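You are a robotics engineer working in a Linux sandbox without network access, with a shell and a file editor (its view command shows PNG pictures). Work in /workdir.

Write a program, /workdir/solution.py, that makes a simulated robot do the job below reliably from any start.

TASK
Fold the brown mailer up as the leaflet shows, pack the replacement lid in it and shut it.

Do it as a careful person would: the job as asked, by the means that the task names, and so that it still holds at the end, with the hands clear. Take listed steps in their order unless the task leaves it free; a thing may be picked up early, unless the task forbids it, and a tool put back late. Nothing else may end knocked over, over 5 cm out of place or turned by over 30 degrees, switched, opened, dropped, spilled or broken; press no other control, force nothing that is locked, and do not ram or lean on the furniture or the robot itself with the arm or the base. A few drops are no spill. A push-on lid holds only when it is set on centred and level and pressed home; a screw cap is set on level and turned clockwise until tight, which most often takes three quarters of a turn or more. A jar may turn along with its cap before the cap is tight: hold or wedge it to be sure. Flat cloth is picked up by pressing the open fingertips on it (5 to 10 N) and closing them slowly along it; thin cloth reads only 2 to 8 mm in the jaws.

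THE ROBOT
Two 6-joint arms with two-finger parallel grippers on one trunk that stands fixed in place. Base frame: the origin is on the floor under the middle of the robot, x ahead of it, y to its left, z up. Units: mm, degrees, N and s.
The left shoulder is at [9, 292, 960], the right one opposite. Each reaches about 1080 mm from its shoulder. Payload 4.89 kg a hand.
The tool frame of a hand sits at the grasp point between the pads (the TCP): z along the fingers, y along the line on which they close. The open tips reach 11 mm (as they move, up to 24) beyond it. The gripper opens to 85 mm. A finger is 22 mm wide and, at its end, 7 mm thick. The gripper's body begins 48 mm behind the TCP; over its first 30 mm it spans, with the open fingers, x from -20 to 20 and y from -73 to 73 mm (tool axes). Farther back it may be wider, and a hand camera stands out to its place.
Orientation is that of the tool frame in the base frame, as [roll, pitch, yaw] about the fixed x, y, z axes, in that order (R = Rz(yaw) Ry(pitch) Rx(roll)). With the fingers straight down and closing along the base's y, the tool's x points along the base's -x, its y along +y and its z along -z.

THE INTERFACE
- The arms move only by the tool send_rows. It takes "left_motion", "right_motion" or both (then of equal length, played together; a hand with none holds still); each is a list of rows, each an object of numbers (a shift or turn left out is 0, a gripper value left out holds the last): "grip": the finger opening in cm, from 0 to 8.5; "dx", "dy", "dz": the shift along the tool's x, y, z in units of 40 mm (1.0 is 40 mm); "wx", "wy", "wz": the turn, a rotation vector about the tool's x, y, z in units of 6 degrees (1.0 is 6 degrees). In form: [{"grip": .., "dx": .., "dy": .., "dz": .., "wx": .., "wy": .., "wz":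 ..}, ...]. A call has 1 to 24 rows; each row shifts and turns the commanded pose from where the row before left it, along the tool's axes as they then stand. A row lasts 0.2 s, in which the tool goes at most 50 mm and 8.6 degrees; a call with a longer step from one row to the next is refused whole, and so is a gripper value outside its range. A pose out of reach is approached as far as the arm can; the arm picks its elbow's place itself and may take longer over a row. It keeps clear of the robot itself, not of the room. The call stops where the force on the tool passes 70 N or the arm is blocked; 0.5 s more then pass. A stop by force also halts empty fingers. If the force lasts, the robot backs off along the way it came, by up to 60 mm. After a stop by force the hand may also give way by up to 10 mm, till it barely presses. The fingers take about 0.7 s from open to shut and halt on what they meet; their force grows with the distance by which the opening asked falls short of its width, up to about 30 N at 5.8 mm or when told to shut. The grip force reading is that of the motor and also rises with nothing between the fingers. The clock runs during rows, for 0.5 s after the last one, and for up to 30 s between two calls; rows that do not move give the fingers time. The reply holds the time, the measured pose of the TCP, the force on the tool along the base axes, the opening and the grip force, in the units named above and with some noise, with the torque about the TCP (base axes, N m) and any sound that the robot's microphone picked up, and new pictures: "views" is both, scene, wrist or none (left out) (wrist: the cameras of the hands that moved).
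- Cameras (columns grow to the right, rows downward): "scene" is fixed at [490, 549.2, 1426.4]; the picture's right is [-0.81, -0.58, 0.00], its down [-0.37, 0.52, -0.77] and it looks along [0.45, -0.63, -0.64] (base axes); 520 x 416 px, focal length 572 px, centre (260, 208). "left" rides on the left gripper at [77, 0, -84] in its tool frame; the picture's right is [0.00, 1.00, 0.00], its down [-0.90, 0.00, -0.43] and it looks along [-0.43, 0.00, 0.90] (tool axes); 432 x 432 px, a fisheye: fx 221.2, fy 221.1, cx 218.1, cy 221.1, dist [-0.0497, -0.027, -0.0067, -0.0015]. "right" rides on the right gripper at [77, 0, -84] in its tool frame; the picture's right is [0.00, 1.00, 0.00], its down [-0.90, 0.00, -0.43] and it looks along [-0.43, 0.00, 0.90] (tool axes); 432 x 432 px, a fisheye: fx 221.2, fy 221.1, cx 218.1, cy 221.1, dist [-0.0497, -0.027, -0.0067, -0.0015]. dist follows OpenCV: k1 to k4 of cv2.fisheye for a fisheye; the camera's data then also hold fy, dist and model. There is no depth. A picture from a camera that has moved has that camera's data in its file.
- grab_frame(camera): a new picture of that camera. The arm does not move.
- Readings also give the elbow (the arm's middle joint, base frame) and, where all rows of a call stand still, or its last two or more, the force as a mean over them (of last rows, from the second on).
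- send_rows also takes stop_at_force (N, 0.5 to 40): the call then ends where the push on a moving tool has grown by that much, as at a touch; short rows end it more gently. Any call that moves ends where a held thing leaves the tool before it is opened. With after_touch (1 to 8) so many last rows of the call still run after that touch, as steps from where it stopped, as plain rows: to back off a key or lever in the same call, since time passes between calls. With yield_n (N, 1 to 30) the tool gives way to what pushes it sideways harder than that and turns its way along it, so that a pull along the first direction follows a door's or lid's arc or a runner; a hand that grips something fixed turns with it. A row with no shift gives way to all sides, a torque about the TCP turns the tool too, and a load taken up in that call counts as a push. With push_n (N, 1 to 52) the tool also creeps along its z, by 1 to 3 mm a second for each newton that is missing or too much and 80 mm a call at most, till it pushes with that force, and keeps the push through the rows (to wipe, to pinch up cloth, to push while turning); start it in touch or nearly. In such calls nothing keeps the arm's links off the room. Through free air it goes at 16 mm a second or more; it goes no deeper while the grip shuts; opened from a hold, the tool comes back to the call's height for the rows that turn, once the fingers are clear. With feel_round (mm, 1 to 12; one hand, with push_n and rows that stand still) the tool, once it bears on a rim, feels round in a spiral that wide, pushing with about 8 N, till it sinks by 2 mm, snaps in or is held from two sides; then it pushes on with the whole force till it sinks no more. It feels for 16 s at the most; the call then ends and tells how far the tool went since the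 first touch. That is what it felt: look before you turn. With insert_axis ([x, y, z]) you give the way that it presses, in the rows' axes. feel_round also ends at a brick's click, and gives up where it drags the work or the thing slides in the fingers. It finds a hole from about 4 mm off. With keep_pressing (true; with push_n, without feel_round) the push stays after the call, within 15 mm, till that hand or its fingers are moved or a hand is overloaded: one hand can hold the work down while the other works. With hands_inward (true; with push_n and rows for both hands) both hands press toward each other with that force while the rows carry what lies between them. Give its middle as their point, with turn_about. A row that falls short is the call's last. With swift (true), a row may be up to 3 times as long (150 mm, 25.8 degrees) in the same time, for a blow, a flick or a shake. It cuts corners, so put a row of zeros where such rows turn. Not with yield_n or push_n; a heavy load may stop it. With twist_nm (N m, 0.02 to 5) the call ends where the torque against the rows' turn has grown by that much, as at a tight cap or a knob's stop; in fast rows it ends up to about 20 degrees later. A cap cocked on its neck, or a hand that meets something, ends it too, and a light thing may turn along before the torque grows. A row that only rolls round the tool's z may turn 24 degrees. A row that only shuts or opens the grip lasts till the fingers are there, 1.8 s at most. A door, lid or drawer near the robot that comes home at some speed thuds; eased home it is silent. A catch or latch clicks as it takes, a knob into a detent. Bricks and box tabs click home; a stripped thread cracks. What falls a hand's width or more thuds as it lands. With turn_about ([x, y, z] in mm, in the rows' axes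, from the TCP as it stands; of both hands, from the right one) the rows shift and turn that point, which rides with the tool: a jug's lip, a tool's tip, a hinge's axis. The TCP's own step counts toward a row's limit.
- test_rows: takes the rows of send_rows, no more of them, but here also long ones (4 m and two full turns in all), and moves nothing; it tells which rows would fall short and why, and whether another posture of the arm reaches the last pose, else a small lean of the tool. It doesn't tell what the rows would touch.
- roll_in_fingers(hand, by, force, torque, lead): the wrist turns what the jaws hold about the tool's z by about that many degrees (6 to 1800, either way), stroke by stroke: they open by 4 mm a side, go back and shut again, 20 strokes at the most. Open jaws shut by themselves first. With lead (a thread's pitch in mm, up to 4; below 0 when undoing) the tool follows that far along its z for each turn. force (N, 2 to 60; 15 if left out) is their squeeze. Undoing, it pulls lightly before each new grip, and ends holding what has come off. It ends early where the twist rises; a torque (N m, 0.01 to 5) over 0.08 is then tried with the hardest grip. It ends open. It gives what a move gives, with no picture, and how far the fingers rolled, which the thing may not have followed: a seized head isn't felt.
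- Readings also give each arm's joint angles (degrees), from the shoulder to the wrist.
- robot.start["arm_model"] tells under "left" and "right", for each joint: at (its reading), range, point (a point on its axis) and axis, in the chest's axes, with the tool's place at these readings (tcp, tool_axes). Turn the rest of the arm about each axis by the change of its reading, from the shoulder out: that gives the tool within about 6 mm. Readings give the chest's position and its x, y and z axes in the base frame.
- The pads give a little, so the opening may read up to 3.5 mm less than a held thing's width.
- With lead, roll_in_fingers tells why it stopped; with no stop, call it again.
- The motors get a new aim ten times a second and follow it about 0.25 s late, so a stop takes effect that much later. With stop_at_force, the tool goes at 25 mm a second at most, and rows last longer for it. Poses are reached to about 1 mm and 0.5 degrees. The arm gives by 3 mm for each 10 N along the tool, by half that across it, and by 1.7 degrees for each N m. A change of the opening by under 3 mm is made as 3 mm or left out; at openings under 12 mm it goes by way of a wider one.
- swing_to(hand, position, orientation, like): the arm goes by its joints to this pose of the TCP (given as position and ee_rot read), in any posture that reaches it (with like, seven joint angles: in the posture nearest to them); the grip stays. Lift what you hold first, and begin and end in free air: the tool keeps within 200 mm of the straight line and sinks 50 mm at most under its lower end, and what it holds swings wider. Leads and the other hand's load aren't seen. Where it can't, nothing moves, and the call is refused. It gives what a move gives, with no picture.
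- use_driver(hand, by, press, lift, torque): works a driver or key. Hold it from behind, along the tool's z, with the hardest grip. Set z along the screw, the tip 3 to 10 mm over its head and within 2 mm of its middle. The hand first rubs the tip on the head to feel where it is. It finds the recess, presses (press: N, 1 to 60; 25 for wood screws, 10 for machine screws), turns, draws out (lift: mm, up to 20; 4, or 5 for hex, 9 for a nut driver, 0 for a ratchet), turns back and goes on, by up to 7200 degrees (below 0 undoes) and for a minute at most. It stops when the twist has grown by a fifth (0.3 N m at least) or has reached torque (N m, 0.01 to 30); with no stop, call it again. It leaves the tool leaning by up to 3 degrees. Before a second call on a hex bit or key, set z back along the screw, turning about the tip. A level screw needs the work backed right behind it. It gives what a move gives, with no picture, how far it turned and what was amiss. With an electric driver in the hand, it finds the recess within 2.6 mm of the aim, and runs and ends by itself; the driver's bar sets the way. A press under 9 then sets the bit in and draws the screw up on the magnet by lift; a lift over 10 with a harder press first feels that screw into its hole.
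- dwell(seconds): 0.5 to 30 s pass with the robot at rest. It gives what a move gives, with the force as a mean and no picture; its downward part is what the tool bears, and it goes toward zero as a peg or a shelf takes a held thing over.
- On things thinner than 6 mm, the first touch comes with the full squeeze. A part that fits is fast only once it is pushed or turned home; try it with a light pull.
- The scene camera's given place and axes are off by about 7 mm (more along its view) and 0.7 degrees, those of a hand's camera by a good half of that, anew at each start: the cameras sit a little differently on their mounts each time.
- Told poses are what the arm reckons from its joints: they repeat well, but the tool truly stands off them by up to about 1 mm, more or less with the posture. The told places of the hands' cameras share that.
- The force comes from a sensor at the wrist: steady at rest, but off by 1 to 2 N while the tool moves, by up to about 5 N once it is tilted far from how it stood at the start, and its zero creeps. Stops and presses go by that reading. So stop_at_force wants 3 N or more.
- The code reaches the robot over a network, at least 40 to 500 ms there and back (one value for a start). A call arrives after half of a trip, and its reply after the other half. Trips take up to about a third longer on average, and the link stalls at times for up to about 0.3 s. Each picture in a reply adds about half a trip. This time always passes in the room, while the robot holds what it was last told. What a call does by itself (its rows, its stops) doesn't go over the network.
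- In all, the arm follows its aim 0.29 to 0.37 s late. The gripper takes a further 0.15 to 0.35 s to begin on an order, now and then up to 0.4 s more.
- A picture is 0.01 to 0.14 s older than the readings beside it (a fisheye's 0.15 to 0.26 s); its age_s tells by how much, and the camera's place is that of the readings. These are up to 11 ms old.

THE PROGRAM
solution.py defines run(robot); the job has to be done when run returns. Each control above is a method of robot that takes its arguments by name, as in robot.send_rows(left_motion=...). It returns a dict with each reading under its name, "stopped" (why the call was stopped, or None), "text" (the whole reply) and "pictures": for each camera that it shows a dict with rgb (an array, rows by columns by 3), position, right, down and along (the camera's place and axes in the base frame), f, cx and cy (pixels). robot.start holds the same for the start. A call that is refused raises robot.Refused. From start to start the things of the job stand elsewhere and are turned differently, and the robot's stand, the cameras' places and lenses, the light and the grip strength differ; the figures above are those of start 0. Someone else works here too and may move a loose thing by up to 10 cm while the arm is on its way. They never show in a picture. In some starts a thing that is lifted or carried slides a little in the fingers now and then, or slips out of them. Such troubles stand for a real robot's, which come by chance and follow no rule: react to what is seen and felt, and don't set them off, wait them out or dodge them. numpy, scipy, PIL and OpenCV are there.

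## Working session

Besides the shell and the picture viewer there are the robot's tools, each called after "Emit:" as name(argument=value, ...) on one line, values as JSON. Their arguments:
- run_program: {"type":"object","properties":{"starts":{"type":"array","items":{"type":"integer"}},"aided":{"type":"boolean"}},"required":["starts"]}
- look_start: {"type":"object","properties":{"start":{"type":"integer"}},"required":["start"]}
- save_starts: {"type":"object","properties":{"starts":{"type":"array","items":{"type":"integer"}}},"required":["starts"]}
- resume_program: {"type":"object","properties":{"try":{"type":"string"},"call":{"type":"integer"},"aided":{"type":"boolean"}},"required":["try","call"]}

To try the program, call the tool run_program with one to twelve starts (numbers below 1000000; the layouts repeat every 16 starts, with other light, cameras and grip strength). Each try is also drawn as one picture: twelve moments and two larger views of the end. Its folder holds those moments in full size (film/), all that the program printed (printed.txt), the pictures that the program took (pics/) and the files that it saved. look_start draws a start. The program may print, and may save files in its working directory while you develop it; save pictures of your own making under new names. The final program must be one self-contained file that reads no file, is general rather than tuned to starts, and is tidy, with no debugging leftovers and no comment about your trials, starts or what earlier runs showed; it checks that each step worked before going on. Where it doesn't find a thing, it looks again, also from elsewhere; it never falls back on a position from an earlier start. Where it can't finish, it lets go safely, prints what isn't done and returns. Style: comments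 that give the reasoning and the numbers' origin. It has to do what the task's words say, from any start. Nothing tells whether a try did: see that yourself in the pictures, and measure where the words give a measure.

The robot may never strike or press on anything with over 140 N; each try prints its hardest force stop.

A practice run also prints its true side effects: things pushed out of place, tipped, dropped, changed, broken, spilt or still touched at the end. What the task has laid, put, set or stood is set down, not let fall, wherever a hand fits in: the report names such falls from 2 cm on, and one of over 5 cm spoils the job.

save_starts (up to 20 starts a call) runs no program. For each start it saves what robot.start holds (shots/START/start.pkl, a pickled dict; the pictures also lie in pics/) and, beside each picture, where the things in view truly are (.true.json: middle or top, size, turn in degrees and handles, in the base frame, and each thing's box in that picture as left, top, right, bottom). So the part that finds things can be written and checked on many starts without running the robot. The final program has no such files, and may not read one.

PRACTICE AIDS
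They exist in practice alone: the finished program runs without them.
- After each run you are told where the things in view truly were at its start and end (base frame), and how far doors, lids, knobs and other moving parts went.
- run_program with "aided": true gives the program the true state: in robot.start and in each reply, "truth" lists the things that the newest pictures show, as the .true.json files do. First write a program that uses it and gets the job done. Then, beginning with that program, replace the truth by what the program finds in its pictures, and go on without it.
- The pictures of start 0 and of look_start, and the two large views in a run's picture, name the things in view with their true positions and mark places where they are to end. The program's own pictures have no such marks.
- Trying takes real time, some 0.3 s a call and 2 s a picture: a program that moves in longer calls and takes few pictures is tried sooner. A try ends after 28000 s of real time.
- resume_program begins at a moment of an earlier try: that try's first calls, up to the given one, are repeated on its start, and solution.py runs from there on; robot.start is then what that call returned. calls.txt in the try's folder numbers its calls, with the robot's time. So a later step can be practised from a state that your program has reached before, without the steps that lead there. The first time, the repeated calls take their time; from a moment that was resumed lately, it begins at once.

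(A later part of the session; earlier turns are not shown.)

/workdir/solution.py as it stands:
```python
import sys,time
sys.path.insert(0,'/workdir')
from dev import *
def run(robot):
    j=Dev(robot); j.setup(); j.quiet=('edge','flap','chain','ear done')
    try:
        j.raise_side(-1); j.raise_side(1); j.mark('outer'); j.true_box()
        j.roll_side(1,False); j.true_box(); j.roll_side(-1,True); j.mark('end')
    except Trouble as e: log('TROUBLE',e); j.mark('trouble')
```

```bash
cd /workdir && ls && wc -l src/*.py dev.py solution.py
```

```text
__pycache__
cam.py
chk.py
dev.py
devlib.py
fake.py
kin.py
lastlog
my
o1.txt
o2.txt
pics
runs
shots
solution.py
src
start0
t1.py
t2.py
t3.py
  139 src/a_geo.py
   99 src/b2_push.py
  145 src/b_motion.py
  424 src/d_job.py
   77 dev.py
    9 solution.py
  893 total
```

```bash
cd /workdir && cat src/a_geo.py src/b_motion.py src/b2_push.py
```

```text
"""Fold a roll-end mailer from its flat blank, pack the replacement lid and shut it.

Box frame: origin on the table under the middle of the base panel, x to the right,
y from the front wall to the lid, z up.  Units are mm, degrees and N.
"""
import re

import cv2
import numpy as np
from scipy.optimize import least_squares
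from scipy.spatial.transform import Rotation

X, Y, Z = np.eye(3)
TABLE = 740.0  # height of the table top


class Trouble(Exception):
    """A step could not be brought to its end."""


def vec(*v):
    return np.array(v, float)


def unit(v):
    return np.asarray(v, float) / np.linalg.norm(v)


def turn(axis, deg):
    return Rotation.from_rotvec(unit(axis) * np.radians(deg)).as_matrix()


def wrap(deg):
    return (deg + 180.0) % 360.0 - 180.0


def steps(a, b, step):
    """From a to b, both included, in equal steps no longer than step."""
    return np.linspace(a, b, int(np.ceil(abs(b - a) / step)) + 1)


# ---------------------------------------------------------------- the blank

CARD = 3.0  # thickness; the creases turn about its middle
FRONT_Y, BACK_Y, LID_Y, FLAP_Y, FLAP_END = -56.5, 56.5, 114.7, 224.3, 276.0
SIDE_X, EAR_X, WING_X, TOP_X, INNER_X = 93.3, 89.8, 81.8, 151.4, 158.2


def _mirrored(half):
    return half + [(-x, y) for x, y in half[::-1]]


def _panels():
    """name: (parent, point on the crease, way out from it, convex outline), all as the blank lies flat.

    The outlines were measured on rectified close-ups of the blank.  A side's panels are named (part, +-1).
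    """
    p = {
        'base': (None, None, None, _mirrored([(SIDE_X, FRONT_Y), (SIDE_X, BACK_Y)])),
        'front': ('base', (0, FRONT_Y), -Y, _mirrored([(90.5, -114.8), (90.5, FRONT_Y)])),
        'back': ('base', (0, BACK_Y), Y, _mirrored([(90.5, BACK_Y), (90.5, LID_Y)])),
        'lid': ('back', (0, LID_Y), Y, _mirrored([(83.2, LID_Y), (83.2, FLAP_Y)])),
        'flap': ('lid', (0, FLAP_Y), Y, _mirrored([(77.7, FLAP_Y), (77.7, 252), (75.9, 261.2), (70.7, 269),
                                                   (62.9, 274.2), (53.7, FLAP_END)])),
    }
    ear = [(EAR_X, 59), (140.5, 59), (143, 62), (143, 96.6), (118, 111), (EAR_X, 112.5)]
    wing = [(WING_X, 116.3), (95, 120), (106.5, 128), (120, 143.6), (131.6, 163.3), (131.6, 200.6), (WING_X, 218.1)]
    for s in (1, -1):
        def side(outline, f=1):
            return [(s * x, f * y) for x, y in outline]

        def strip(x0, y0, x1, y1):
            return side([(x0, -y0), (x1, -y1), (x1, y1), (x0, y0)])

        p['front ear', s] = ('front', (s * EAR_X, -86), s * X, side(ear, -1))
        p['back ear', s] = ('back', (s * EAR_X, 86), s * X, side(ear))
        p['wing', s] = ('lid', (s * WING_X, 167), s * X, side(wing))
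        p['outer', s] = ('base', (s * SIDE_X, 0), s * X, strip(SIDE_X, 57.7, TOP_X, 57.7))
        p['top', s] = (('outer', s), (s * TOP_X, 0), s * X, strip(TOP_X, 53.6, INNER_X, 53.5))
        p['inner', s] = (('top', s), (s * INNER_X, 0), s * X, strip(INNER_X, 53.5, 214.7, 51))
    return p


PANELS = _panels()


def placed(name, folds):
    """(Q, t) such that Q @ p + t is where the flat blank's point p of that panel is at these fold angles."""
    parent, point, out, _ = PANELS[name]
    if parent is None:
        return np.eye(3), np.zeros(3)
    Q, t = placed(parent, folds)
    own, pivot = turn(np.cross(out, Z), folds.get(name, 0.0)), vec(*point, CARD / 2)
    return Q @ own, Q @ (pivot - own @ pivot) + t


def on_panel(name, folds, x, y, z=CARD / 2):
    Q, t = placed(name, folds)
    return Q @ vec(x, y, z) + t


def depth_in(outline, xy):
    """How far the points lie inside a convex outline; below 0 outside."""
    a = np.asarray(outline, float)
    edge = np.roll(a, -1, 0) - a
    normal = edge[:, ::-1] * [-1, 1] / np.linalg.norm(edge, axis=1)[:, None]
    normal *= np.sign(normal[0] @ (a.mean(0) - a[0]))
    return (xy @ normal.T - (a * normal).sum(1)).min(-1)


# ---------------------------------------------------------------- the gripper

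def tip_length(opening):
    """How far the fingertips stand beyond the TCP: they swing on links of 57 mm."""
    return np.sqrt(57.15 ** 2 - (opening / 2 - 5) ** 2) - 33.3


def finger_points(opening):
    """Points on the long edges of the fingers' last 45 mm, in tool axes from the middle between the tips."""
    back = np.arange(0, 45, 0.5)
    thick = np.interp(back, [0, 5, 8, 38, 48], [6.5, 7, 13, 13, 30])
    wide = np.interp(back, [0, 2, 38, 45], [9.5, 11, 11, 13.5])
    return np.vstack([np.column_stack([sx * wide, sy * (opening / 2 + f * thick), -back])
                      for sx in (-1, 0, 1) for sy in (-1, 1) for f in (0, 1)])


def leaning(lean, toward, camera):
    """Tool axes: fingers down, the hand leant by lean toward that level way, its camera on the side camera."""
    z = -(np.cos(np.radians(lean)) * Z + np.sin(np.radians(lean)) * unit(toward))
    x = unit(camera - z * (camera @ z))
    return np.column_stack([x, np.cross(z, x), z])


def pushing(name, folds, R, x, y):
    """Where the shut tips stand when they are under the point x, y of a panel and the fingers just bear on it."""
    Q, _ = placed(name, folds)
    points = finger_points(0) @ (Q.T @ R).T
    over = depth_in(PANELS[name][3], points[:, :2] + [x, y]) > 0
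    return on_panel(name, folds, x, y, -points[over, 2].max())


# ---------------------------------------------------------------- moving the hands

class Frame:
    """A level frame on the table top."""

    def __init__(self, x=0.0, y=0.0, yaw=0.0):
        self.origin, self.yaw, self.axes = vec(x, y, TABLE), float(yaw), turn(Z, yaw)

    def out(self, p):
        return np.asarray(p, float) @ self.axes.T + self.origin

    def into(self, p):
        return (np.asarray(p, float) - self.origin) @ self.axes

    def moved(self, x=0.0, y=0.0, yaw=0.0):
        return Frame(*self.out([x, y, 0])[:2], self.yaw + yaw)


class Hand:
    """One arm.  Its poses are those of the middle between the fingertips, in the job's current box frame."""

    def __init__(self, job, name):
        self.job, self.name = job, name
        self.opening = min(85.0, self.read('gripper_width'))
        self.sync()

    def read(self, what):
        return np.array(self.job.readings[f'{self.name}_{what}'], float)

    def measured(self):
        return self.read('position'), Rotation.from_euler('xyz', self.read('ee_rot'), degrees=True).as_matrix()

    def sync(self):
        """Rows are relative; an unloaded arm is where it was told to be, so its reading renews the bookkeeping."""
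        self.aim = self.measured()

    def _in_box(self, pose):
        p, R = pose
        return self.job.box.into(p + R[:, 2] * tip_length(self.opening)), self.job.box.axes.T @ R

    @property
    def tip(self):
        return self._in_box(self.aim)[0]

    @property
    def axes(self):
        return self._in_box(self.aim)[1]

    @property
    def true_tip(self):
        return self._in_box(self.measured())[0]

    @property
    def force(self):
        return self.read('ft_force') @ self.job.box.axes

    def send(self, rows, **options):
        return self.job.note(self.job.robot.send_rows(**{f'{self.name}_motion': rows}, **options))

    def follow(self, way, mm=8.0, deg=4.0, carrying=False, **options):
        """Goes through the (tip, axes[, opening]) of way at mm and deg a row; tells why it stopped, if it did."""
        box, (p, R), opening = self.job.box, self.aim, self.opening
        rows, after = [], []
        for k, (tip, axes, *grip) in enumerate(way):
            least = 1 + int(abs(grip[0] - opening) ** 0.5 * 0.7) if grip else 1  # rows that the fingers need
            opening = grip[0] if grip else opening
            R_end = box.axes @ axes
            p_end = box.out(tip) - R_end[:, 2] * tip_length(opening)
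            spin = Rotation.from_matrix(R.T @ R_end).as_rotvec()
            n = max(least, int(np.ceil(max(np.linalg.norm(p_end - p) / mm, np.degrees(np.linalg.norm(spin)) / deg))))
            shift = (p_end - p) / n
            for _ in range(n):
                row = dict(zip(('dx', 'dy', 'dz', 'wx', 'wy', 'wz'),
                               map(float, [*R.T @ shift / 40, *np.degrees(spin) / n / 6])))
                if grip:
                    row['grip'] = opening / 10
                p, R = p + shift, R @ Rotation.from_rotvec(spin / n).as_matrix()
                rows.append(row)
                after.append(((p, R), opening, k))
        for i in range(0, len(rows), 24):
            stopped = self.send(rows[i:i + 24], **options)['stopped']
            row = re.search(r'row (\d+)', stopped or '')
            self.aim, self.opening, k = after[i + int(row.group(1)) - 1 if row else min(i + 24, len(rows)) - 1]
            if stopped:
                self.sync()
                if 'left the tool' in stopped and not carrying:  # card that has only brushed the pads
                    return self.follow(way[k:], mm, deg, **options)
                return stopped
        return None

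    def work(self, way, mm=8.0, deg=4.0):
        """Like follow, where a stop means that something is in the way."""
        stopped = self.follow(way, mm, deg)
        if stopped:
            raise Trouble(f'the {self.name} hand was stopped: {stopped}')

    def travel(self, *way):
        """Through free air to the last pose of way, with a check and a trim of where the hand has come to."""
        tip, axes = way[-1][:2]
        self.work([*way, (tip, axes)], 40, 8)
        for _ in range(3):
            self.sync()
            off = np.linalg.norm(self.tip - tip)
            if off < 0.5:
                return
            self.work([(tip, axes)] * 2, 20, 4)
        self.sync()
        if np.linalg.norm(self.tip - tip) > 3:
            raise Trouble(f'the {self.name} hand cannot reach its place')

    def shift(self, by, mm=8.0):
        self.work([(self.tip + by, self.axes)], mm)

    def grip(self, opening):
        self.send([{'grip': opening / 10}] * 4)
        self.opening = opening
        return float(self.read('gripper_width'))

    def feel(self, by, force=3.0):
        """Creeps by that much at most; True if it touched something on the way."""
        return bool(self.follow([(self.tip + by, self.axes)], 2.0, stop_at_force=force))

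    def bear(self, way, force, limit):
        """Steps along way until the resting hand pushes that much harder; False if limit mm did not get it there."""
        before, gone = self.force, 0.0
        while gone < limit:
            missing = force - (before - self.force) @ way
            if missing < 0.6:
                return True
            step = min(0.45 * missing, 3.0)  # the arm and fingers give by about 0.45 mm a newton
            self.shift(step * way)
            gone += step
        return False

    def pressing_way(self):
        """The arm is stiffest along the tool: a leaning hand has to creep a little backward to push straight down."""
        return unit(-Z - 0.25 * self.axes[:, 2] * [1, 1, 0])

    def press(self, force):
        """Bears down with that force until this hand is moved again."""
        way = self.axes.T @ self.pressing_way()
        self.send([{}] * 5, push_n=force, keep_pressing=True, insert_axis=[float(v) for v in way])
        self.sync()


# ---------------------------------------------------------------- sliding the flat blank

def depth_in_blank(xy):
    return np.max([depth_in(panel[3], xy) for panel in PANELS.values()], 0)


def outline_points(step):
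    """Points about step apart on the flat blank's outer edge, and the outward normals there."""
    points, normals = [], []
    for panel in PANELS.values():
        corners = np.array(panel[3], float)
        for a, b in zip(corners, np.roll(corners, -1, 0)):
            n = max(1, round(np.linalg.norm(b - a) / step))
            out = unit((b - a)[::-1] * [1, -1])
            out *= np.sign(out @ (a - corners.mean(0)))
            for p in a + np.outer((np.arange(n) + 0.5) / n, b - a):
                if depth_in_blank(p + 5 * out) < -1:
                    points.append(p)
                    normals.append(out)
    return np.array(points), np.array(normals)


RIM = outline_points(25)[0]
SHEET = np.mgrid[-219:220:6, -117:280:6].reshape(2, -1).T.astype(float)
SHEET = SHEET[depth_in_blank(SHEET) > -1]
MIDDLE = SHEET.mean(0)  # centre of weight, and so of the table's friction
SPREAD = np.linalg.norm(SHEET - MIDDLE, axis=1).mean()  # friction's mean lever about that centre

# Places on straight edges where a fingertip has room: x, y and the heading of the inward normal (right half).
_EDGES = [(0, FLAP_END, 270), (38, FLAP_END, 270), (108, 208.9, 251), (131.6, 182, 180), (143, 82, 180),
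          (190, 52.1, 268), (214.7, 0, 180), (190, -52.1, 92), (143, -82, 180), (72, -114.8, 90), (30, -114.8, 90)]
EDGES = _EDGES + [(-x, y, 180 - a) for x, y, a in _EDGES[1:]]


def heading(deg):
    return np.stack([np.cos(np.radians(deg)), np.sin(np.radians(deg))], -1)


def carried(pose, xy):
    """Points xy of a body at the level pose (x, y, yaw); both broadcast."""
    c, s = np.moveaxis(heading(pose[..., 2]), -1, 0)
    return np.stack([pose[..., 0] + c * xy[..., 0] - s * xy[..., 1], pose[..., 1] + s * xy[..., 0] + c * xy[..., 1]], -1)


def chained(pose, step):
    return np.concatenate([carried(pose, step), (pose[..., 2] + step[..., 2])[..., None]], -1)


def slide(edge, skew, length):
    """The blank's step when a fingertip that sticks to an edge pushes it that far, skew degrees off the normal.

    Sliding friction lets a body shift along the force and spin by the torque over SPREAD squared.
    """
    lever, force = vec(*edge[:2]) - MIDDLE, heading(edge[2] + skew)
    spin = (lever[0] * force[1] - lever[1] * force[0]) / SPREAD ** 2 + 1e-9
    angle = spin * length / np.linalg.norm(force + spin * vec(-lever[1], lever[0]))
    pivot = MIDDLE + vec(-force[1], force[0]) / spin
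    return np.append(pivot - carried(vec(0, 0, np.degrees(angle)), pivot), np.degrees(angle))


# Skews stay well inside the 20 degrees at which a fingertip slips on card.
PUSHES = [(e, k, n) for e in EDGES for k in (-11, 0, 11) for n in (2, 4, 6, 9, 13, 18, 25, 35, 50, 70, 95, 125, 160)]
PUSH_STEPS = np.array([[slide(e, k, n * part) for part in (0.5, 1)] for e, k, n in PUSHES])
PUSH_POINTS = np.array([e[:2] for e, _, _ in PUSHES], float)


def off_goal(pose):
    """Distance from the working place; along the table's edge it matters least."""
    return np.sqrt((pose[..., 0] / 5) ** 2 + pose[..., 1] ** 2 + (2.7 * pose[..., 2]) ** 2)


def gap_to_blank(pose, point):
    """Distance from a point to the flat blank at each pose."""
    back = np.concatenate([np.zeros_like(pose[..., :2]), -pose[..., 2:]], -1)
    local = carried(back, point - pose[..., :2])
    return np.linalg.norm(local[..., None, :] - RIM, axis=-1).min(-1)


def plan_push(pose, allowed):
    """The first of the up to three pushes that end nearest to the pose (0, 0, 0); allowed(pose) masks PUSHES."""
    best, beam = (np.inf, None), [(pose, None, 0.0)]
    for _ in range(3):
        found = []
        for start, first, spent in beam:
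            ends = chained(start, PUSH_STEPS[:, 1])
            # A push is worth about 2 mm, and a tenth of its way goes wrong.
            cost = spent + 2 + 0.02 * np.array([n for _, _, n in PUSHES])
            total = np.where(allowed(start), off_goal(ends) + cost, np.inf)
            for edge in np.split(np.arange(len(PUSHES)), len(EDGES)):
                for i in edge[np.argsort(total[edge])[:3]]:
                    if np.isfinite(total[i]):
                        found.append((total[i], ends[i], i if first is None else first, cost[i]))
        found.sort(key=lambda f: f[0])
        if found and found[0][0] < best[0]:
            best = (found[0][0], found[0][2])
        beam = [f[1:] for f in found[:60]]
    return best[1]
```

```bash
cd /workdir && cat src/d_job.py
```

```text
# ---------------------------------------------------------------- the job

BENCH_DEPTH = 35.0  # the base's middle lies this far behind the table's edge, so that 22 mm of the side walls overhang
ITEM_WIDTH = 59.0


class Job:
    def __init__(self, robot):
        self.robot, self.readings, self.box = robot, dict(robot.start), Frame()
        self.hands = {-1: Hand(self, 'left'), 1: Hand(self, 'right')}
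        self.m = -1  # the side of the arm that is nearer to the work
        self.folds, self.clicks = {}, 0

    def note(self, reply):
        self.clicks += sum(line.count('click') for line in reply.get('text', '').splitlines() if line.startswith('heard'))
        self.readings.update(reply)
        return reply

    def mark(self, what):
        pass

    @property
    def near(self):
        return self.hands[self.m]

    @property
    def far(self):
        return self.hands[-self.m]

    def arm_base(self, s):
        """The place of the arm's first, upright axis."""
        return vec(*self.robot.start['arm_model'][self.hands[s].name]['point'][0][:2], TABLE)

    def reach(self, s, point):
        return np.linalg.norm(np.asarray(point)[..., :2] - self.arm_base(s)[:2], axis=-1)

    def toward_arm(self, s, point):
        return unit((self.box.into(self.arm_base(s)) - point) * [1, 1, 0])

    def rest(self, s):
        """Takes a hand up and out of the other's way."""
        base = self.box.into(self.arm_base(s))
        way = unit(self.box.into(self.bench.origin) - base)
        place = base + (500 * turn(Z, -35 * s) @ way if s == self.m else 560 * way)
        self.hands[s].travel((place + 280 * Z, leaning(0, Y, self.toward_arm(s, place))))

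    # ------------------------------------------------------------ bringing the blank to the table's edge

    def place_blank(self):
        """Pushes the blank by its edges until it lies at the bench frame."""
        bases = {s: self.bench.into(self.arm_base(s))[:2] for s in self.hands}
        deepest, pusher = None, self.m
        for _ in range(22):
            pose = vec(*self.bench.into(self.box.origin)[:2], wrap(self.box.yaw - self.bench.yaw))
            self.mark(f'push from {pose}')
            if abs(pose[0]) < 22 and abs(pose[1]) + 2.4 * abs(pose[2]) < 5.5:
                return
            item = self.bench.into(self.item.origin)[:2]
            # The leaflet stands somewhere behind: the blank goes no deeper than it has lain.
            deepest = deepest or max(carried(pose, RIM)[:, 1].max(), FLAP_END + 50) + 8
            room = min(65.0, gap_to_blank(pose, item) - 3)

            def fingers(start):
                return carried(start, PUSH_POINTS), carried(chained(start, PUSH_STEPS[:, 1]), PUSH_POINTS)

            def reaches(s, start):
                far = np.linalg.norm(np.array(fingers(start)) - bases[s], axis=-1)
                return (far.min(0) > 340) & (far.max(0) < 900)

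            def allowed(start):
                poses, (first, last) = chained(start, PUSH_STEPS), fingers(start)
                fine = (carried(poses[..., None, :], RIM)[..., 1].max(-1) < deepest)
                fine &= carried(poses, MIDDLE)[..., 1] > 25 - BENCH_DEPTH + 35
                fine &= gap_to_blank(poses, item) > room
                on_or_off = (first[:, 1] > 15 - BENCH_DEPTH) | (last[:, 1] < -25 - BENCH_DEPTH)
                return (fine.all(-1) & on_or_off & (np.linalg.norm(first - item, axis=-1) > 80)
                        & (reaches(1, start) | reaches(-1, start)))

            i = plan_push(pose, allowed)
            if i is None:
                break
            if not reaches(pusher, pose)[i] or (pusher != self.m and reaches(self.m, pose)[i]):
                self.rest(pusher)
                pusher = -pusher
            self.push_blank(pusher, *PUSHES[i])
            self.find_flat_blank(pusher)
        raise Trouble('the blank could not be slid to the edge of the table')

    def push_blank(self, s, edge, skew, length):
        hand, point, inward = self.hands[s], vec(*edge[:2], 0.4), vec(*heading(edge[2]), 0)
        # One of the shut fingers' four flat sides faces the edge: the one that leaves the camera toward the arm.
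        k = max(range(4), key=lambda k: turn(Z, 90 * k) @ inward @ self.toward_arm(s, point))
        R = leaning(0, Y, turn(Z, 90 * k) @ inward)
        tip = point - inward * (6.5 if k % 2 else 11)
        start = tip - 9 * inward
        hand.travel((start + 110 * Z, R, 0), (start + 12 * Z, R))
        if hand.feel(-11 * Z, 3) and hand.true_tip[2] > 1.8:
            hand.shift(110 * Z, 30)  # it has come down on the blank, which is not where it was
            return
        way = [(tip, R)]
        for n in steps(0, length, 12)[1:]:
            step = slide(edge, skew, n)
            way.append((np.append(carried(step, tip), tip[2]), turn(Z, step[2]) @ R))
        hand.work(way, 8, 3)
        end, R = way[-1]
        clear = end - 5 * turn(Z, step[2]) @ inward
        hand.work([(clear, R), (clear + 110 * Z, R)], 30)

    # ------------------------------------------------------------ the replacement lid

    def take_item(self, s, lean):
        """Takes the lid by its round wall, across its lever, and lifts it."""
        hand = self.hands[s]
        middle = self.box.into(self.item.origin)
        lever = turn(Z, self.item.yaw - self.box.yaw) @ X
        ways = [turn(Z, a) @ self.toward_arm(s, middle) for a in (0, 15, -15, 30, -30, 45, -45)]
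        way = next(w for w in ways if abs(w @ lever) > 0.6)
        R = leaning(lean, way, way)
        tip = middle + (3 + 11 * np.sin(np.radians(lean))) * Z - way * 8 * np.tan(np.radians(lean))
        hand.travel((tip + 100 * Z, R, 85), (tip, R))
        hand.work([(tip, R, ITEM_WIDTH - 7)] * 6)
        width = float(hand.read('gripper_width'))
        self.mark(f'item gripped {width}')
        held = R.T @ (middle - tip), R.T
        hand.shift(110 * Z, 20)
        return held

    def put_item(self, s, held, place, R):
        hand = self.hands[s]
        tip = place - R @ held[0]
        hand.work([(tip + 110 * Z, R)], 25, 6)
        hand.travel((tip + 7 * Z, R))
        hand.feel(-14 * Z, 3)
        hand.work([(hand.tip, R, ITEM_WIDTH + 14)] * 5)
        hand.sync()
        hand.shift(-120 * R[:, 2], 25)

    def park_item(self):
        """Sets the lid aside if it lies where the blank has to go."""
        pose = vec(*self.bench.into(self.box.origin)[:2], wrap(self.box.yaw - self.bench.yaw))
        item = self.bench.into(self.item.origin)[:2]
        gaps = gap_to_blank(np.outer(steps(0, 1, 0.1), pose), item)
        if gaps[0] > 100 and gaps.min() > gaps[-1] - 1:
            return
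        if gaps.min() > 100:
            return
        held = self.take_item(self.m, 0)
        place = self.box.into(self.bench.out([-self.m * 250, 225, 0]))
        self.put_item(self.m, held, place, self.near.axes)
        self.find_item(self.m)

    # ------------------------------------------------------------ folding

    def hold_base(self, s, x, y, R, force=32):
        """Sets the shut fingers on the base panel and keeps it pressed to the table."""
        hand = self.hands[s]
        tip = vec(x, y, CARD - (finger_points(0) @ R.T)[:, 2].min())
        hand.travel((tip + 8 * Z - 110 * R[:, 2], R, 0), (tip + 8 * Z, R))
        if not hand.feel(-16 * Z, 4):
            raise Trouble('the base panel was not felt')
        hand.press(force)

    def let_go_base(self, s):
        hand = self.hands[s]
        hand.shift(-22 * hand.pressing_way(), 5)
        hand.sync()
        hand.shift(-110 * hand.axes[:, 2], 30)
        self.rest(s)

    def sweep(self, s, name, way, back_to):
        """Folds a panel along the poses of way, holds it while the crease sets and eases it back."""
        self.hands[s].work(way)
        self.note(self.robot.dwell(seconds=9))
        self.mark(f'{name} held')
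        self.hands[s].work(way[:back_to:-1], 15)

    def overfold(self, s, name, R, x, y, first, last):
        """Folds the front or back wall far past upright, so that it springs back to upright.

        From 135 degrees on the ears bear on the side walls and have to be bent back.  That takes some 20 N,
        under which the arm gives, so the last part goes by the measured pose.
        """
        hand, angles = self.hands[s], steps(first, last, 6)
        way = [(pushing(name, {name: a}, R, x, y), R) for a in angles]
        hand.work(way)
        down = placed(name, {name: last})[0] @ Z
        for _ in range(6):
            missing = min((way[-1][0] - hand.true_tip) @ down, 0.4 * (30 + hand.force @ down))
            hand.work([(hand.tip + 0.7 * missing * down, R)] * 8, 3)
        self.mark(f'{name} held {hand.true_tip} {way[-1][0]}')
        return [pose for pose, a in zip(way, angles) if a > 72][::-1]

    def pinch_flap(self, x):
        """Gets the flap, which lies flat on the table, upright between the fingers; False if it slipped away."""
        hand, R = self.near, leaning(7, Y, self.m * X)  # at 7 degrees the inner finger clears the card
        crease, outward = vec(x, FLAP_Y, 0), R[:, 1] * np.sign(R[1, 1])

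        def arc(start, angle, rise):
            """The flap's edge sticks to the pad, so the hand has to go round the crease with it."""
            arm = vec(0, FLAP_END - FLAP_Y, 0) if rise else start + hand.opening / 2 * outward - crease
            arm = turn(X, rise) @ arm
            hand.work([(start + turn(X, a) @ arm - arm, R) for a in steps(0, angle, 5)], 2)

        # First the very tip, riding on the table, lifts the edge and leaves the flap ajar.
        start = vec(x, FLAP_END + 7, 8) - 15 * outward
        hand.travel((start + 100 * Z, R, 30), (start, R))
        if not hand.feel(-14 * Z, 4):
            raise Trouble('the table was not felt')
        hand.shift(-0.3 * Z)
        if hand.bear(-Y, 9, 22):
            self.mark('edge')
            arc(hand.tip, 55, 0)
            self.note(self.robot.dwell(seconds=3))
            self.mark('flap lifted')
        # Then the middle of the pad takes it further, and shutting the fingers sets it upright.
        start = vec(x, FLAP_END + 8, 4) - 28 * outward
        hand.travel((vec(x, FLAP_END - 18, 52), R), (start + 55 * Z, R, 56), (start, R))
        if hand.bear(-Y, 3.5, 24):
            self.mark('edge 2')
            arc(hand.tip, 38, 20)
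            self.mark('flap up')
            tip = crease + R[:, 2] / R[2, 2] * (hand.tip[2] - 3)
            hand.work([(tip, R, 30)] * 3 + [(tip, R, 0)] * 5)
            self.mark('flap gripped')
            if hand.read('gripper_width') > 1.5:
                return True
        hand.work([(hand.tip + 60 * Z, R, 30)], 10)
        return False

    def pull_up_back(self):
        """Swings the pinched flap over the back crease with a light pull, which keeps the lid in line."""
        hand, hinge = self.near, vec(self.near.tip[0], BACK_Y, CARD / 2)
        held = (hand.tip[2] - CARD / 2) / -hand.axes[2, 2]
        radius, rest = hand.tip[1] + held * hand.axes[1, 2] - BACK_Y, hand.force * [0, 0, 1]

        def pose(angle):
            R = leaning(7 - angle / 8, Y, self.m * X)
            return hinge + radius * turn(X, angle) @ Y - held * R[:, 2], R

        for angle in range(0, 120, 15):
            pull = (rest - hand.force) @ turn(X, angle) @ Y
            radius += np.clip(0.5 * (3.5 - pull), -4, 1.2)
            hand.work([pose(angle + a) for a in (5, 10, 15)], 10)
        self.note(self.robot.dwell(seconds=7))
        self.mark(f'chain {pull:.1f} {radius:.1f}')
        hand.work([pose(a) for a in steps(115, 80, 10)], 15)
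        hand.grip(40)
        hand.sync()
        hand.shift(45 * Z, 20)

    def raise_back(self):
        m, hand = self.m, self.near
        way = unit(self.toward_arm(-m, 0 * Z) - Y)
        self.hold_base(-m, -m * 15, -5, leaning(55, way, way))
        if not any(self.pinch_flap(x) for x in (0, 25, -25, 0)):
            raise Trouble('the flap could not be lifted off the table')
        self.pull_up_back()
        self.mark('chain free')
        R = leaning(32, Y, m * X)
        hand.travel((vec(m * 60, 150, 265), leaning(0, Y, m * X), 0), (vec(m * 60, 235, 200), leaning(5, Y, m * X)),
                    (vec(m * 20, 215, 60), leaning(18, Y, m * X)), (vec(m * 20, 120, 35), R))
        back = self.overfold(m, 'back', R, m * 20, BACK_Y + 45, 60, 153)
        hand.work(back + [(vec(m * 20, 100, 50), R)], 15)
        self.mark('back done')
        hand.travel((vec(m * 60, 140, 60), R), (vec(m * 220, 130, 200), leaning(10, Y, m * X)))
        self.rest(m)
        self.let_go_base(-m)

    def raise_front(self):
        m, hand = self.m, self.far
        self.hold_base(m, m * 45, 24, leaning(30, vec(m, -0.6, 0), -Y))
        R, x, y = leaning(45, -Y, -Y), -m * 40, FRONT_Y - 45
        first = pushing('front', {}, R, x, y)
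        hand.travel((first + vec(0, -45, 60), R, 0), (first + vec(0, -45, -3), R), (first + vec(0, 0, -3), R))
        back = self.overfold(-m, 'front', R, x, y, 0, 149)
        hand.work(back + [(back[-1][0] - 60 * R[:, 2], R)], 15)
        self.mark('front done')
        self.rest(-m)
        self.let_go_base(m)

    def worker(self, side):
        """The hand that can lean out over that side: its own, unless that arm is at full stretch already."""
        return side if self.reach(side, self.box.origin) < 905 else -side

    def steady_base(self, s, x):
        """Hand s holds the base down, from over the front wall."""
        self.hold_base(s, x, 27, leaning(42, -Y, -Y))

    def square_wall(self, s, name, R, x, y):
        """Folding the ears leaves their wall leaning out; pushes it back until the ears stand on the base."""
        hand = self.hands[s]
        start, end = (pushing(name, {name: angle}, R, x, y) for angle in (62, 104))
        hand.travel((start, R))
        if not hand.feel(end - start, 3.5):
            raise Trouble(f'the {name} wall was not felt')
        self.mark(f'{name} squared {hand.true_tip} {pushing(name, {name: 92}, R, x, y)}')
        hand.work([(start, R)], 6)

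    def fold_ears(self, side, last):
        s = self.worker(side)
        hand, mirror = self.hands[s], vec(side, 1, 1)

        def axes(lean, toward, camera=-100):
            return leaning(lean, mirror * [*heading(toward), 0], mirror * [*heading(camera), 0])

        def pose(x, y, z, *tilt):
            return vec(x, y, z) * mirror, axes(*tilt)

        def on_ear(wall, y, angle, *tilt):
            name, R = (f'{wall} ear', side), axes(*tilt)
            # Past 90 degrees the push leans the wall outward a little.
            return pushing(name, {wall: np.interp(angle, [90, 150], [89, 81]), name: angle}, R, side * 127, y), R

        waiting = pose(160, -20, 270, 20, 0, -80)
        hand.travel((*waiting, 0))
        self.steady_base(-s, -side * (38 if side == self.m else 70))  # the far side's ears come first
        tilt = 15 if s == side == self.m else 28, 10, -63  # the near arm is folded up tightly on its own side
        hand.travel(pose(150, -60, 130, *tilt), pose(152, -95, 70, *tilt), pose(140, -106, 30, *tilt),
                    pose(118, -106, 20, *tilt))
        self.sweep(s, 'front ear', [on_ear('front', -78, a, *tilt) for a in steps(-32, 154, 8)], 13)
        self.mark('front ear done')
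        if last:
            hand.travel(pose(118, -45, 85, *tilt), pose(85, -90, 80, *tilt))
            self.square_wall(s, 'front', axes(*tilt), side * 74, FRONT_Y - 44)
            hand.travel(pose(85, -90, 85, *tilt))
        # The hand's lean swings round with the back ear, and its narrow side faces the wing above it.
        camera = (0, -62) if s == side else (-170, -102)
        hand.travel(pose(140, -30, 100, 25, 0, -90), pose(168, 30, 90, 28, 0, camera[0]),
                    pose(160, 75, 50, 32, 10, camera[0]), pose(146, 104, 28, 36, 25, camera[0]),
                    pose(120, 104, 22, 42, 32, camera[0]))
        marks = -20, 10, 45, 85, 150
        self.sweep(s, 'back ear', [on_ear('back', 78, a, np.interp(a, [60, 150], [42, 32]),
                                          np.interp(a, marks, [30, 18, -4, -25, -32]), np.interp(a, [50, 130], camera))
                                   for a in steps(-32, 154, 8)], 13)
        hand.work([pose(135, 15, 60, 30, -5, camera[1]), pose(150, -10, 120, 22, 0, -90)], 15)
        self.mark('back ear done')
        if last:
            around = [pose(170, 30, 80, 30, 0, -30), pose(160, 85, 45, 36, 20, 0), pose(125, 96, 30, 46, 36, 0)]
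            hand.travel(*around)
            self.square_wall(s, 'back', around[-1][1], side * 78, BACK_Y + 30)
            hand.travel(*around[::-1])
        hand.travel(waiting)
        self.let_go_base(-s)
        self.rest(s)

    def raise_side(self, side):
        """Lifts an outer side wall by its front edge, where that overhangs the table."""
        way = vec(-0.3 * side, -1, 0) if side == self.m else -Y  # keeps the near wrist off its own shoulder
        hand, name, R = self.hands[side], ('outer', side), leaning(36, way, -Y)
        first = pushing(name, {}, R, side * 135, -57)
        waiting = first + vec(0, -10, 130), leaning(25, way, -Y)
        hand.travel((*waiting, 0))
        self.steady_base(-side, -side * 36)
        hand.travel((first + vec(0, -22, 30), R), (first + vec(0, -18, -3), R), (first - 3 * Z, R))
        self.sweep(side, name, [(pushing(name, {name: a}, R, side * 135, -57), R) for a in steps(0, 90, 6)], 5)
        hand.shift(-25 * Y, 15)
        self.mark('outer done')
        hand.travel(waiting)
        self.let_go_base(-side)
        self.rest(side)

    def grip_wall(self, s, side):
        """Hand s takes a finished side wall from above; the shutting jaws also draw the box square."""
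        hand, R = self.hands[s], leaning(30, -Y, -Y)
        tip = vec(side * 90, 8, 36)
        hand.travel((tip - 130 * R[:, 2], R, 40), (tip, R))
        hand.work([(tip, R, 0)] * 2)
        if not 6 < hand.read('gripper_width') < 13:
            raise Trouble('the side wall is not between the fingers')

    def let_go_wall(self, s):
        hand = self.hands[s]
        hand.work([(hand.tip, hand.axes, 40)])
        hand.sync()
        hand.shift(-130 * hand.axes[:, 2], 30)
        self.rest(s)

    def roll_side(self, side, second):
        """Rolls the inner wall over the ears and latches its tabs in the base."""
        s = self.worker(side)
        hand, mirror = self.hands[s], vec(side, 1, 1)

        def pad(at, x, z, lean, width):
            """The inner (at = -1) or outer (at = 1) pad's tip at x, z."""
            across = vec(np.cos(np.radians(lean)), 0, -np.sin(np.radians(lean)))
            return (vec(x, 0, z) - at * width / 2 * across) * mirror, leaning(lean, side * X, -Y), width

        waiting = pad(-1, 150, 270, 12, 46)
        hand.travel(waiting)
        if second:
            self.grip_wall(-s, -side)
        else:
            self.steady_base(-s, -side * 38)
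        self.clicks = 0
        hand.travel(pad(-1, 203, 150, 10, 46), pad(-1, 203, 68, 10, 46))
        hand.work([pad(-1, *p, 46) for p in ((175, 82, 14), (150, 93, 20), (125, 100, 26), (101, 101, 30))])
        hand.work([pad(-1, x, z, 30, 46) for x, z in ((85, 101), (70, 95), (60, 82), (56, 66))], 5)
        self.mark('inner level')
        # The inner pad wipes down the wall as the jaws close: its drag folds the narrow top strip flat.
        for z, lean, width in ((35, 25, 46), (27, 20, 41), (19, 14, 34), (13, 7, 27)):
            hand.work([pad(1, 95.5, z + 3, lean, width)] * 2 + [pad(1, 95.5, z, lean, width)], 3, 2)
        self.note(self.robot.dwell(seconds=3))
        self.mark('inner down')
        # Wiping upward helps the tabs over the base; wiping down again draws them into their slots.
        hand.work([pad(-1, *p, 27) for p in ((72, 20, 4), (77, 23, 1), (82, 25, -2), (86, 26, -2))], 2)
        self.mark('tabs over')
        hand.work([pad(-1, *p, 27) for p in ((89, 25, -2), (91, 22, -2), (92, 12, -2))], 1.5)
        self.mark('tabs in')
        hand.work([pad(-1, 80, 12, 0, 27), pad(-1, 78, 80, 0, 27)], 12)
        self.mark('let go')
        R = leaning(-6, side * X, -Y)
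        hand.travel((vec(side * 86, 0, 80), R, 0), (vec(side * 86, 0, 68), R))
        hand.feel(-12 * Z, 3)
        hand.bear(-Z, 20, 14)
        self.mark(f'pressed {self.clicks}')
        hand.shift(20 * Z)
        hand.travel(waiting)
        if second:
            self.let_go_wall(-s)
        else:
            self.let_go_base(-s)
        self.rest(s)
```

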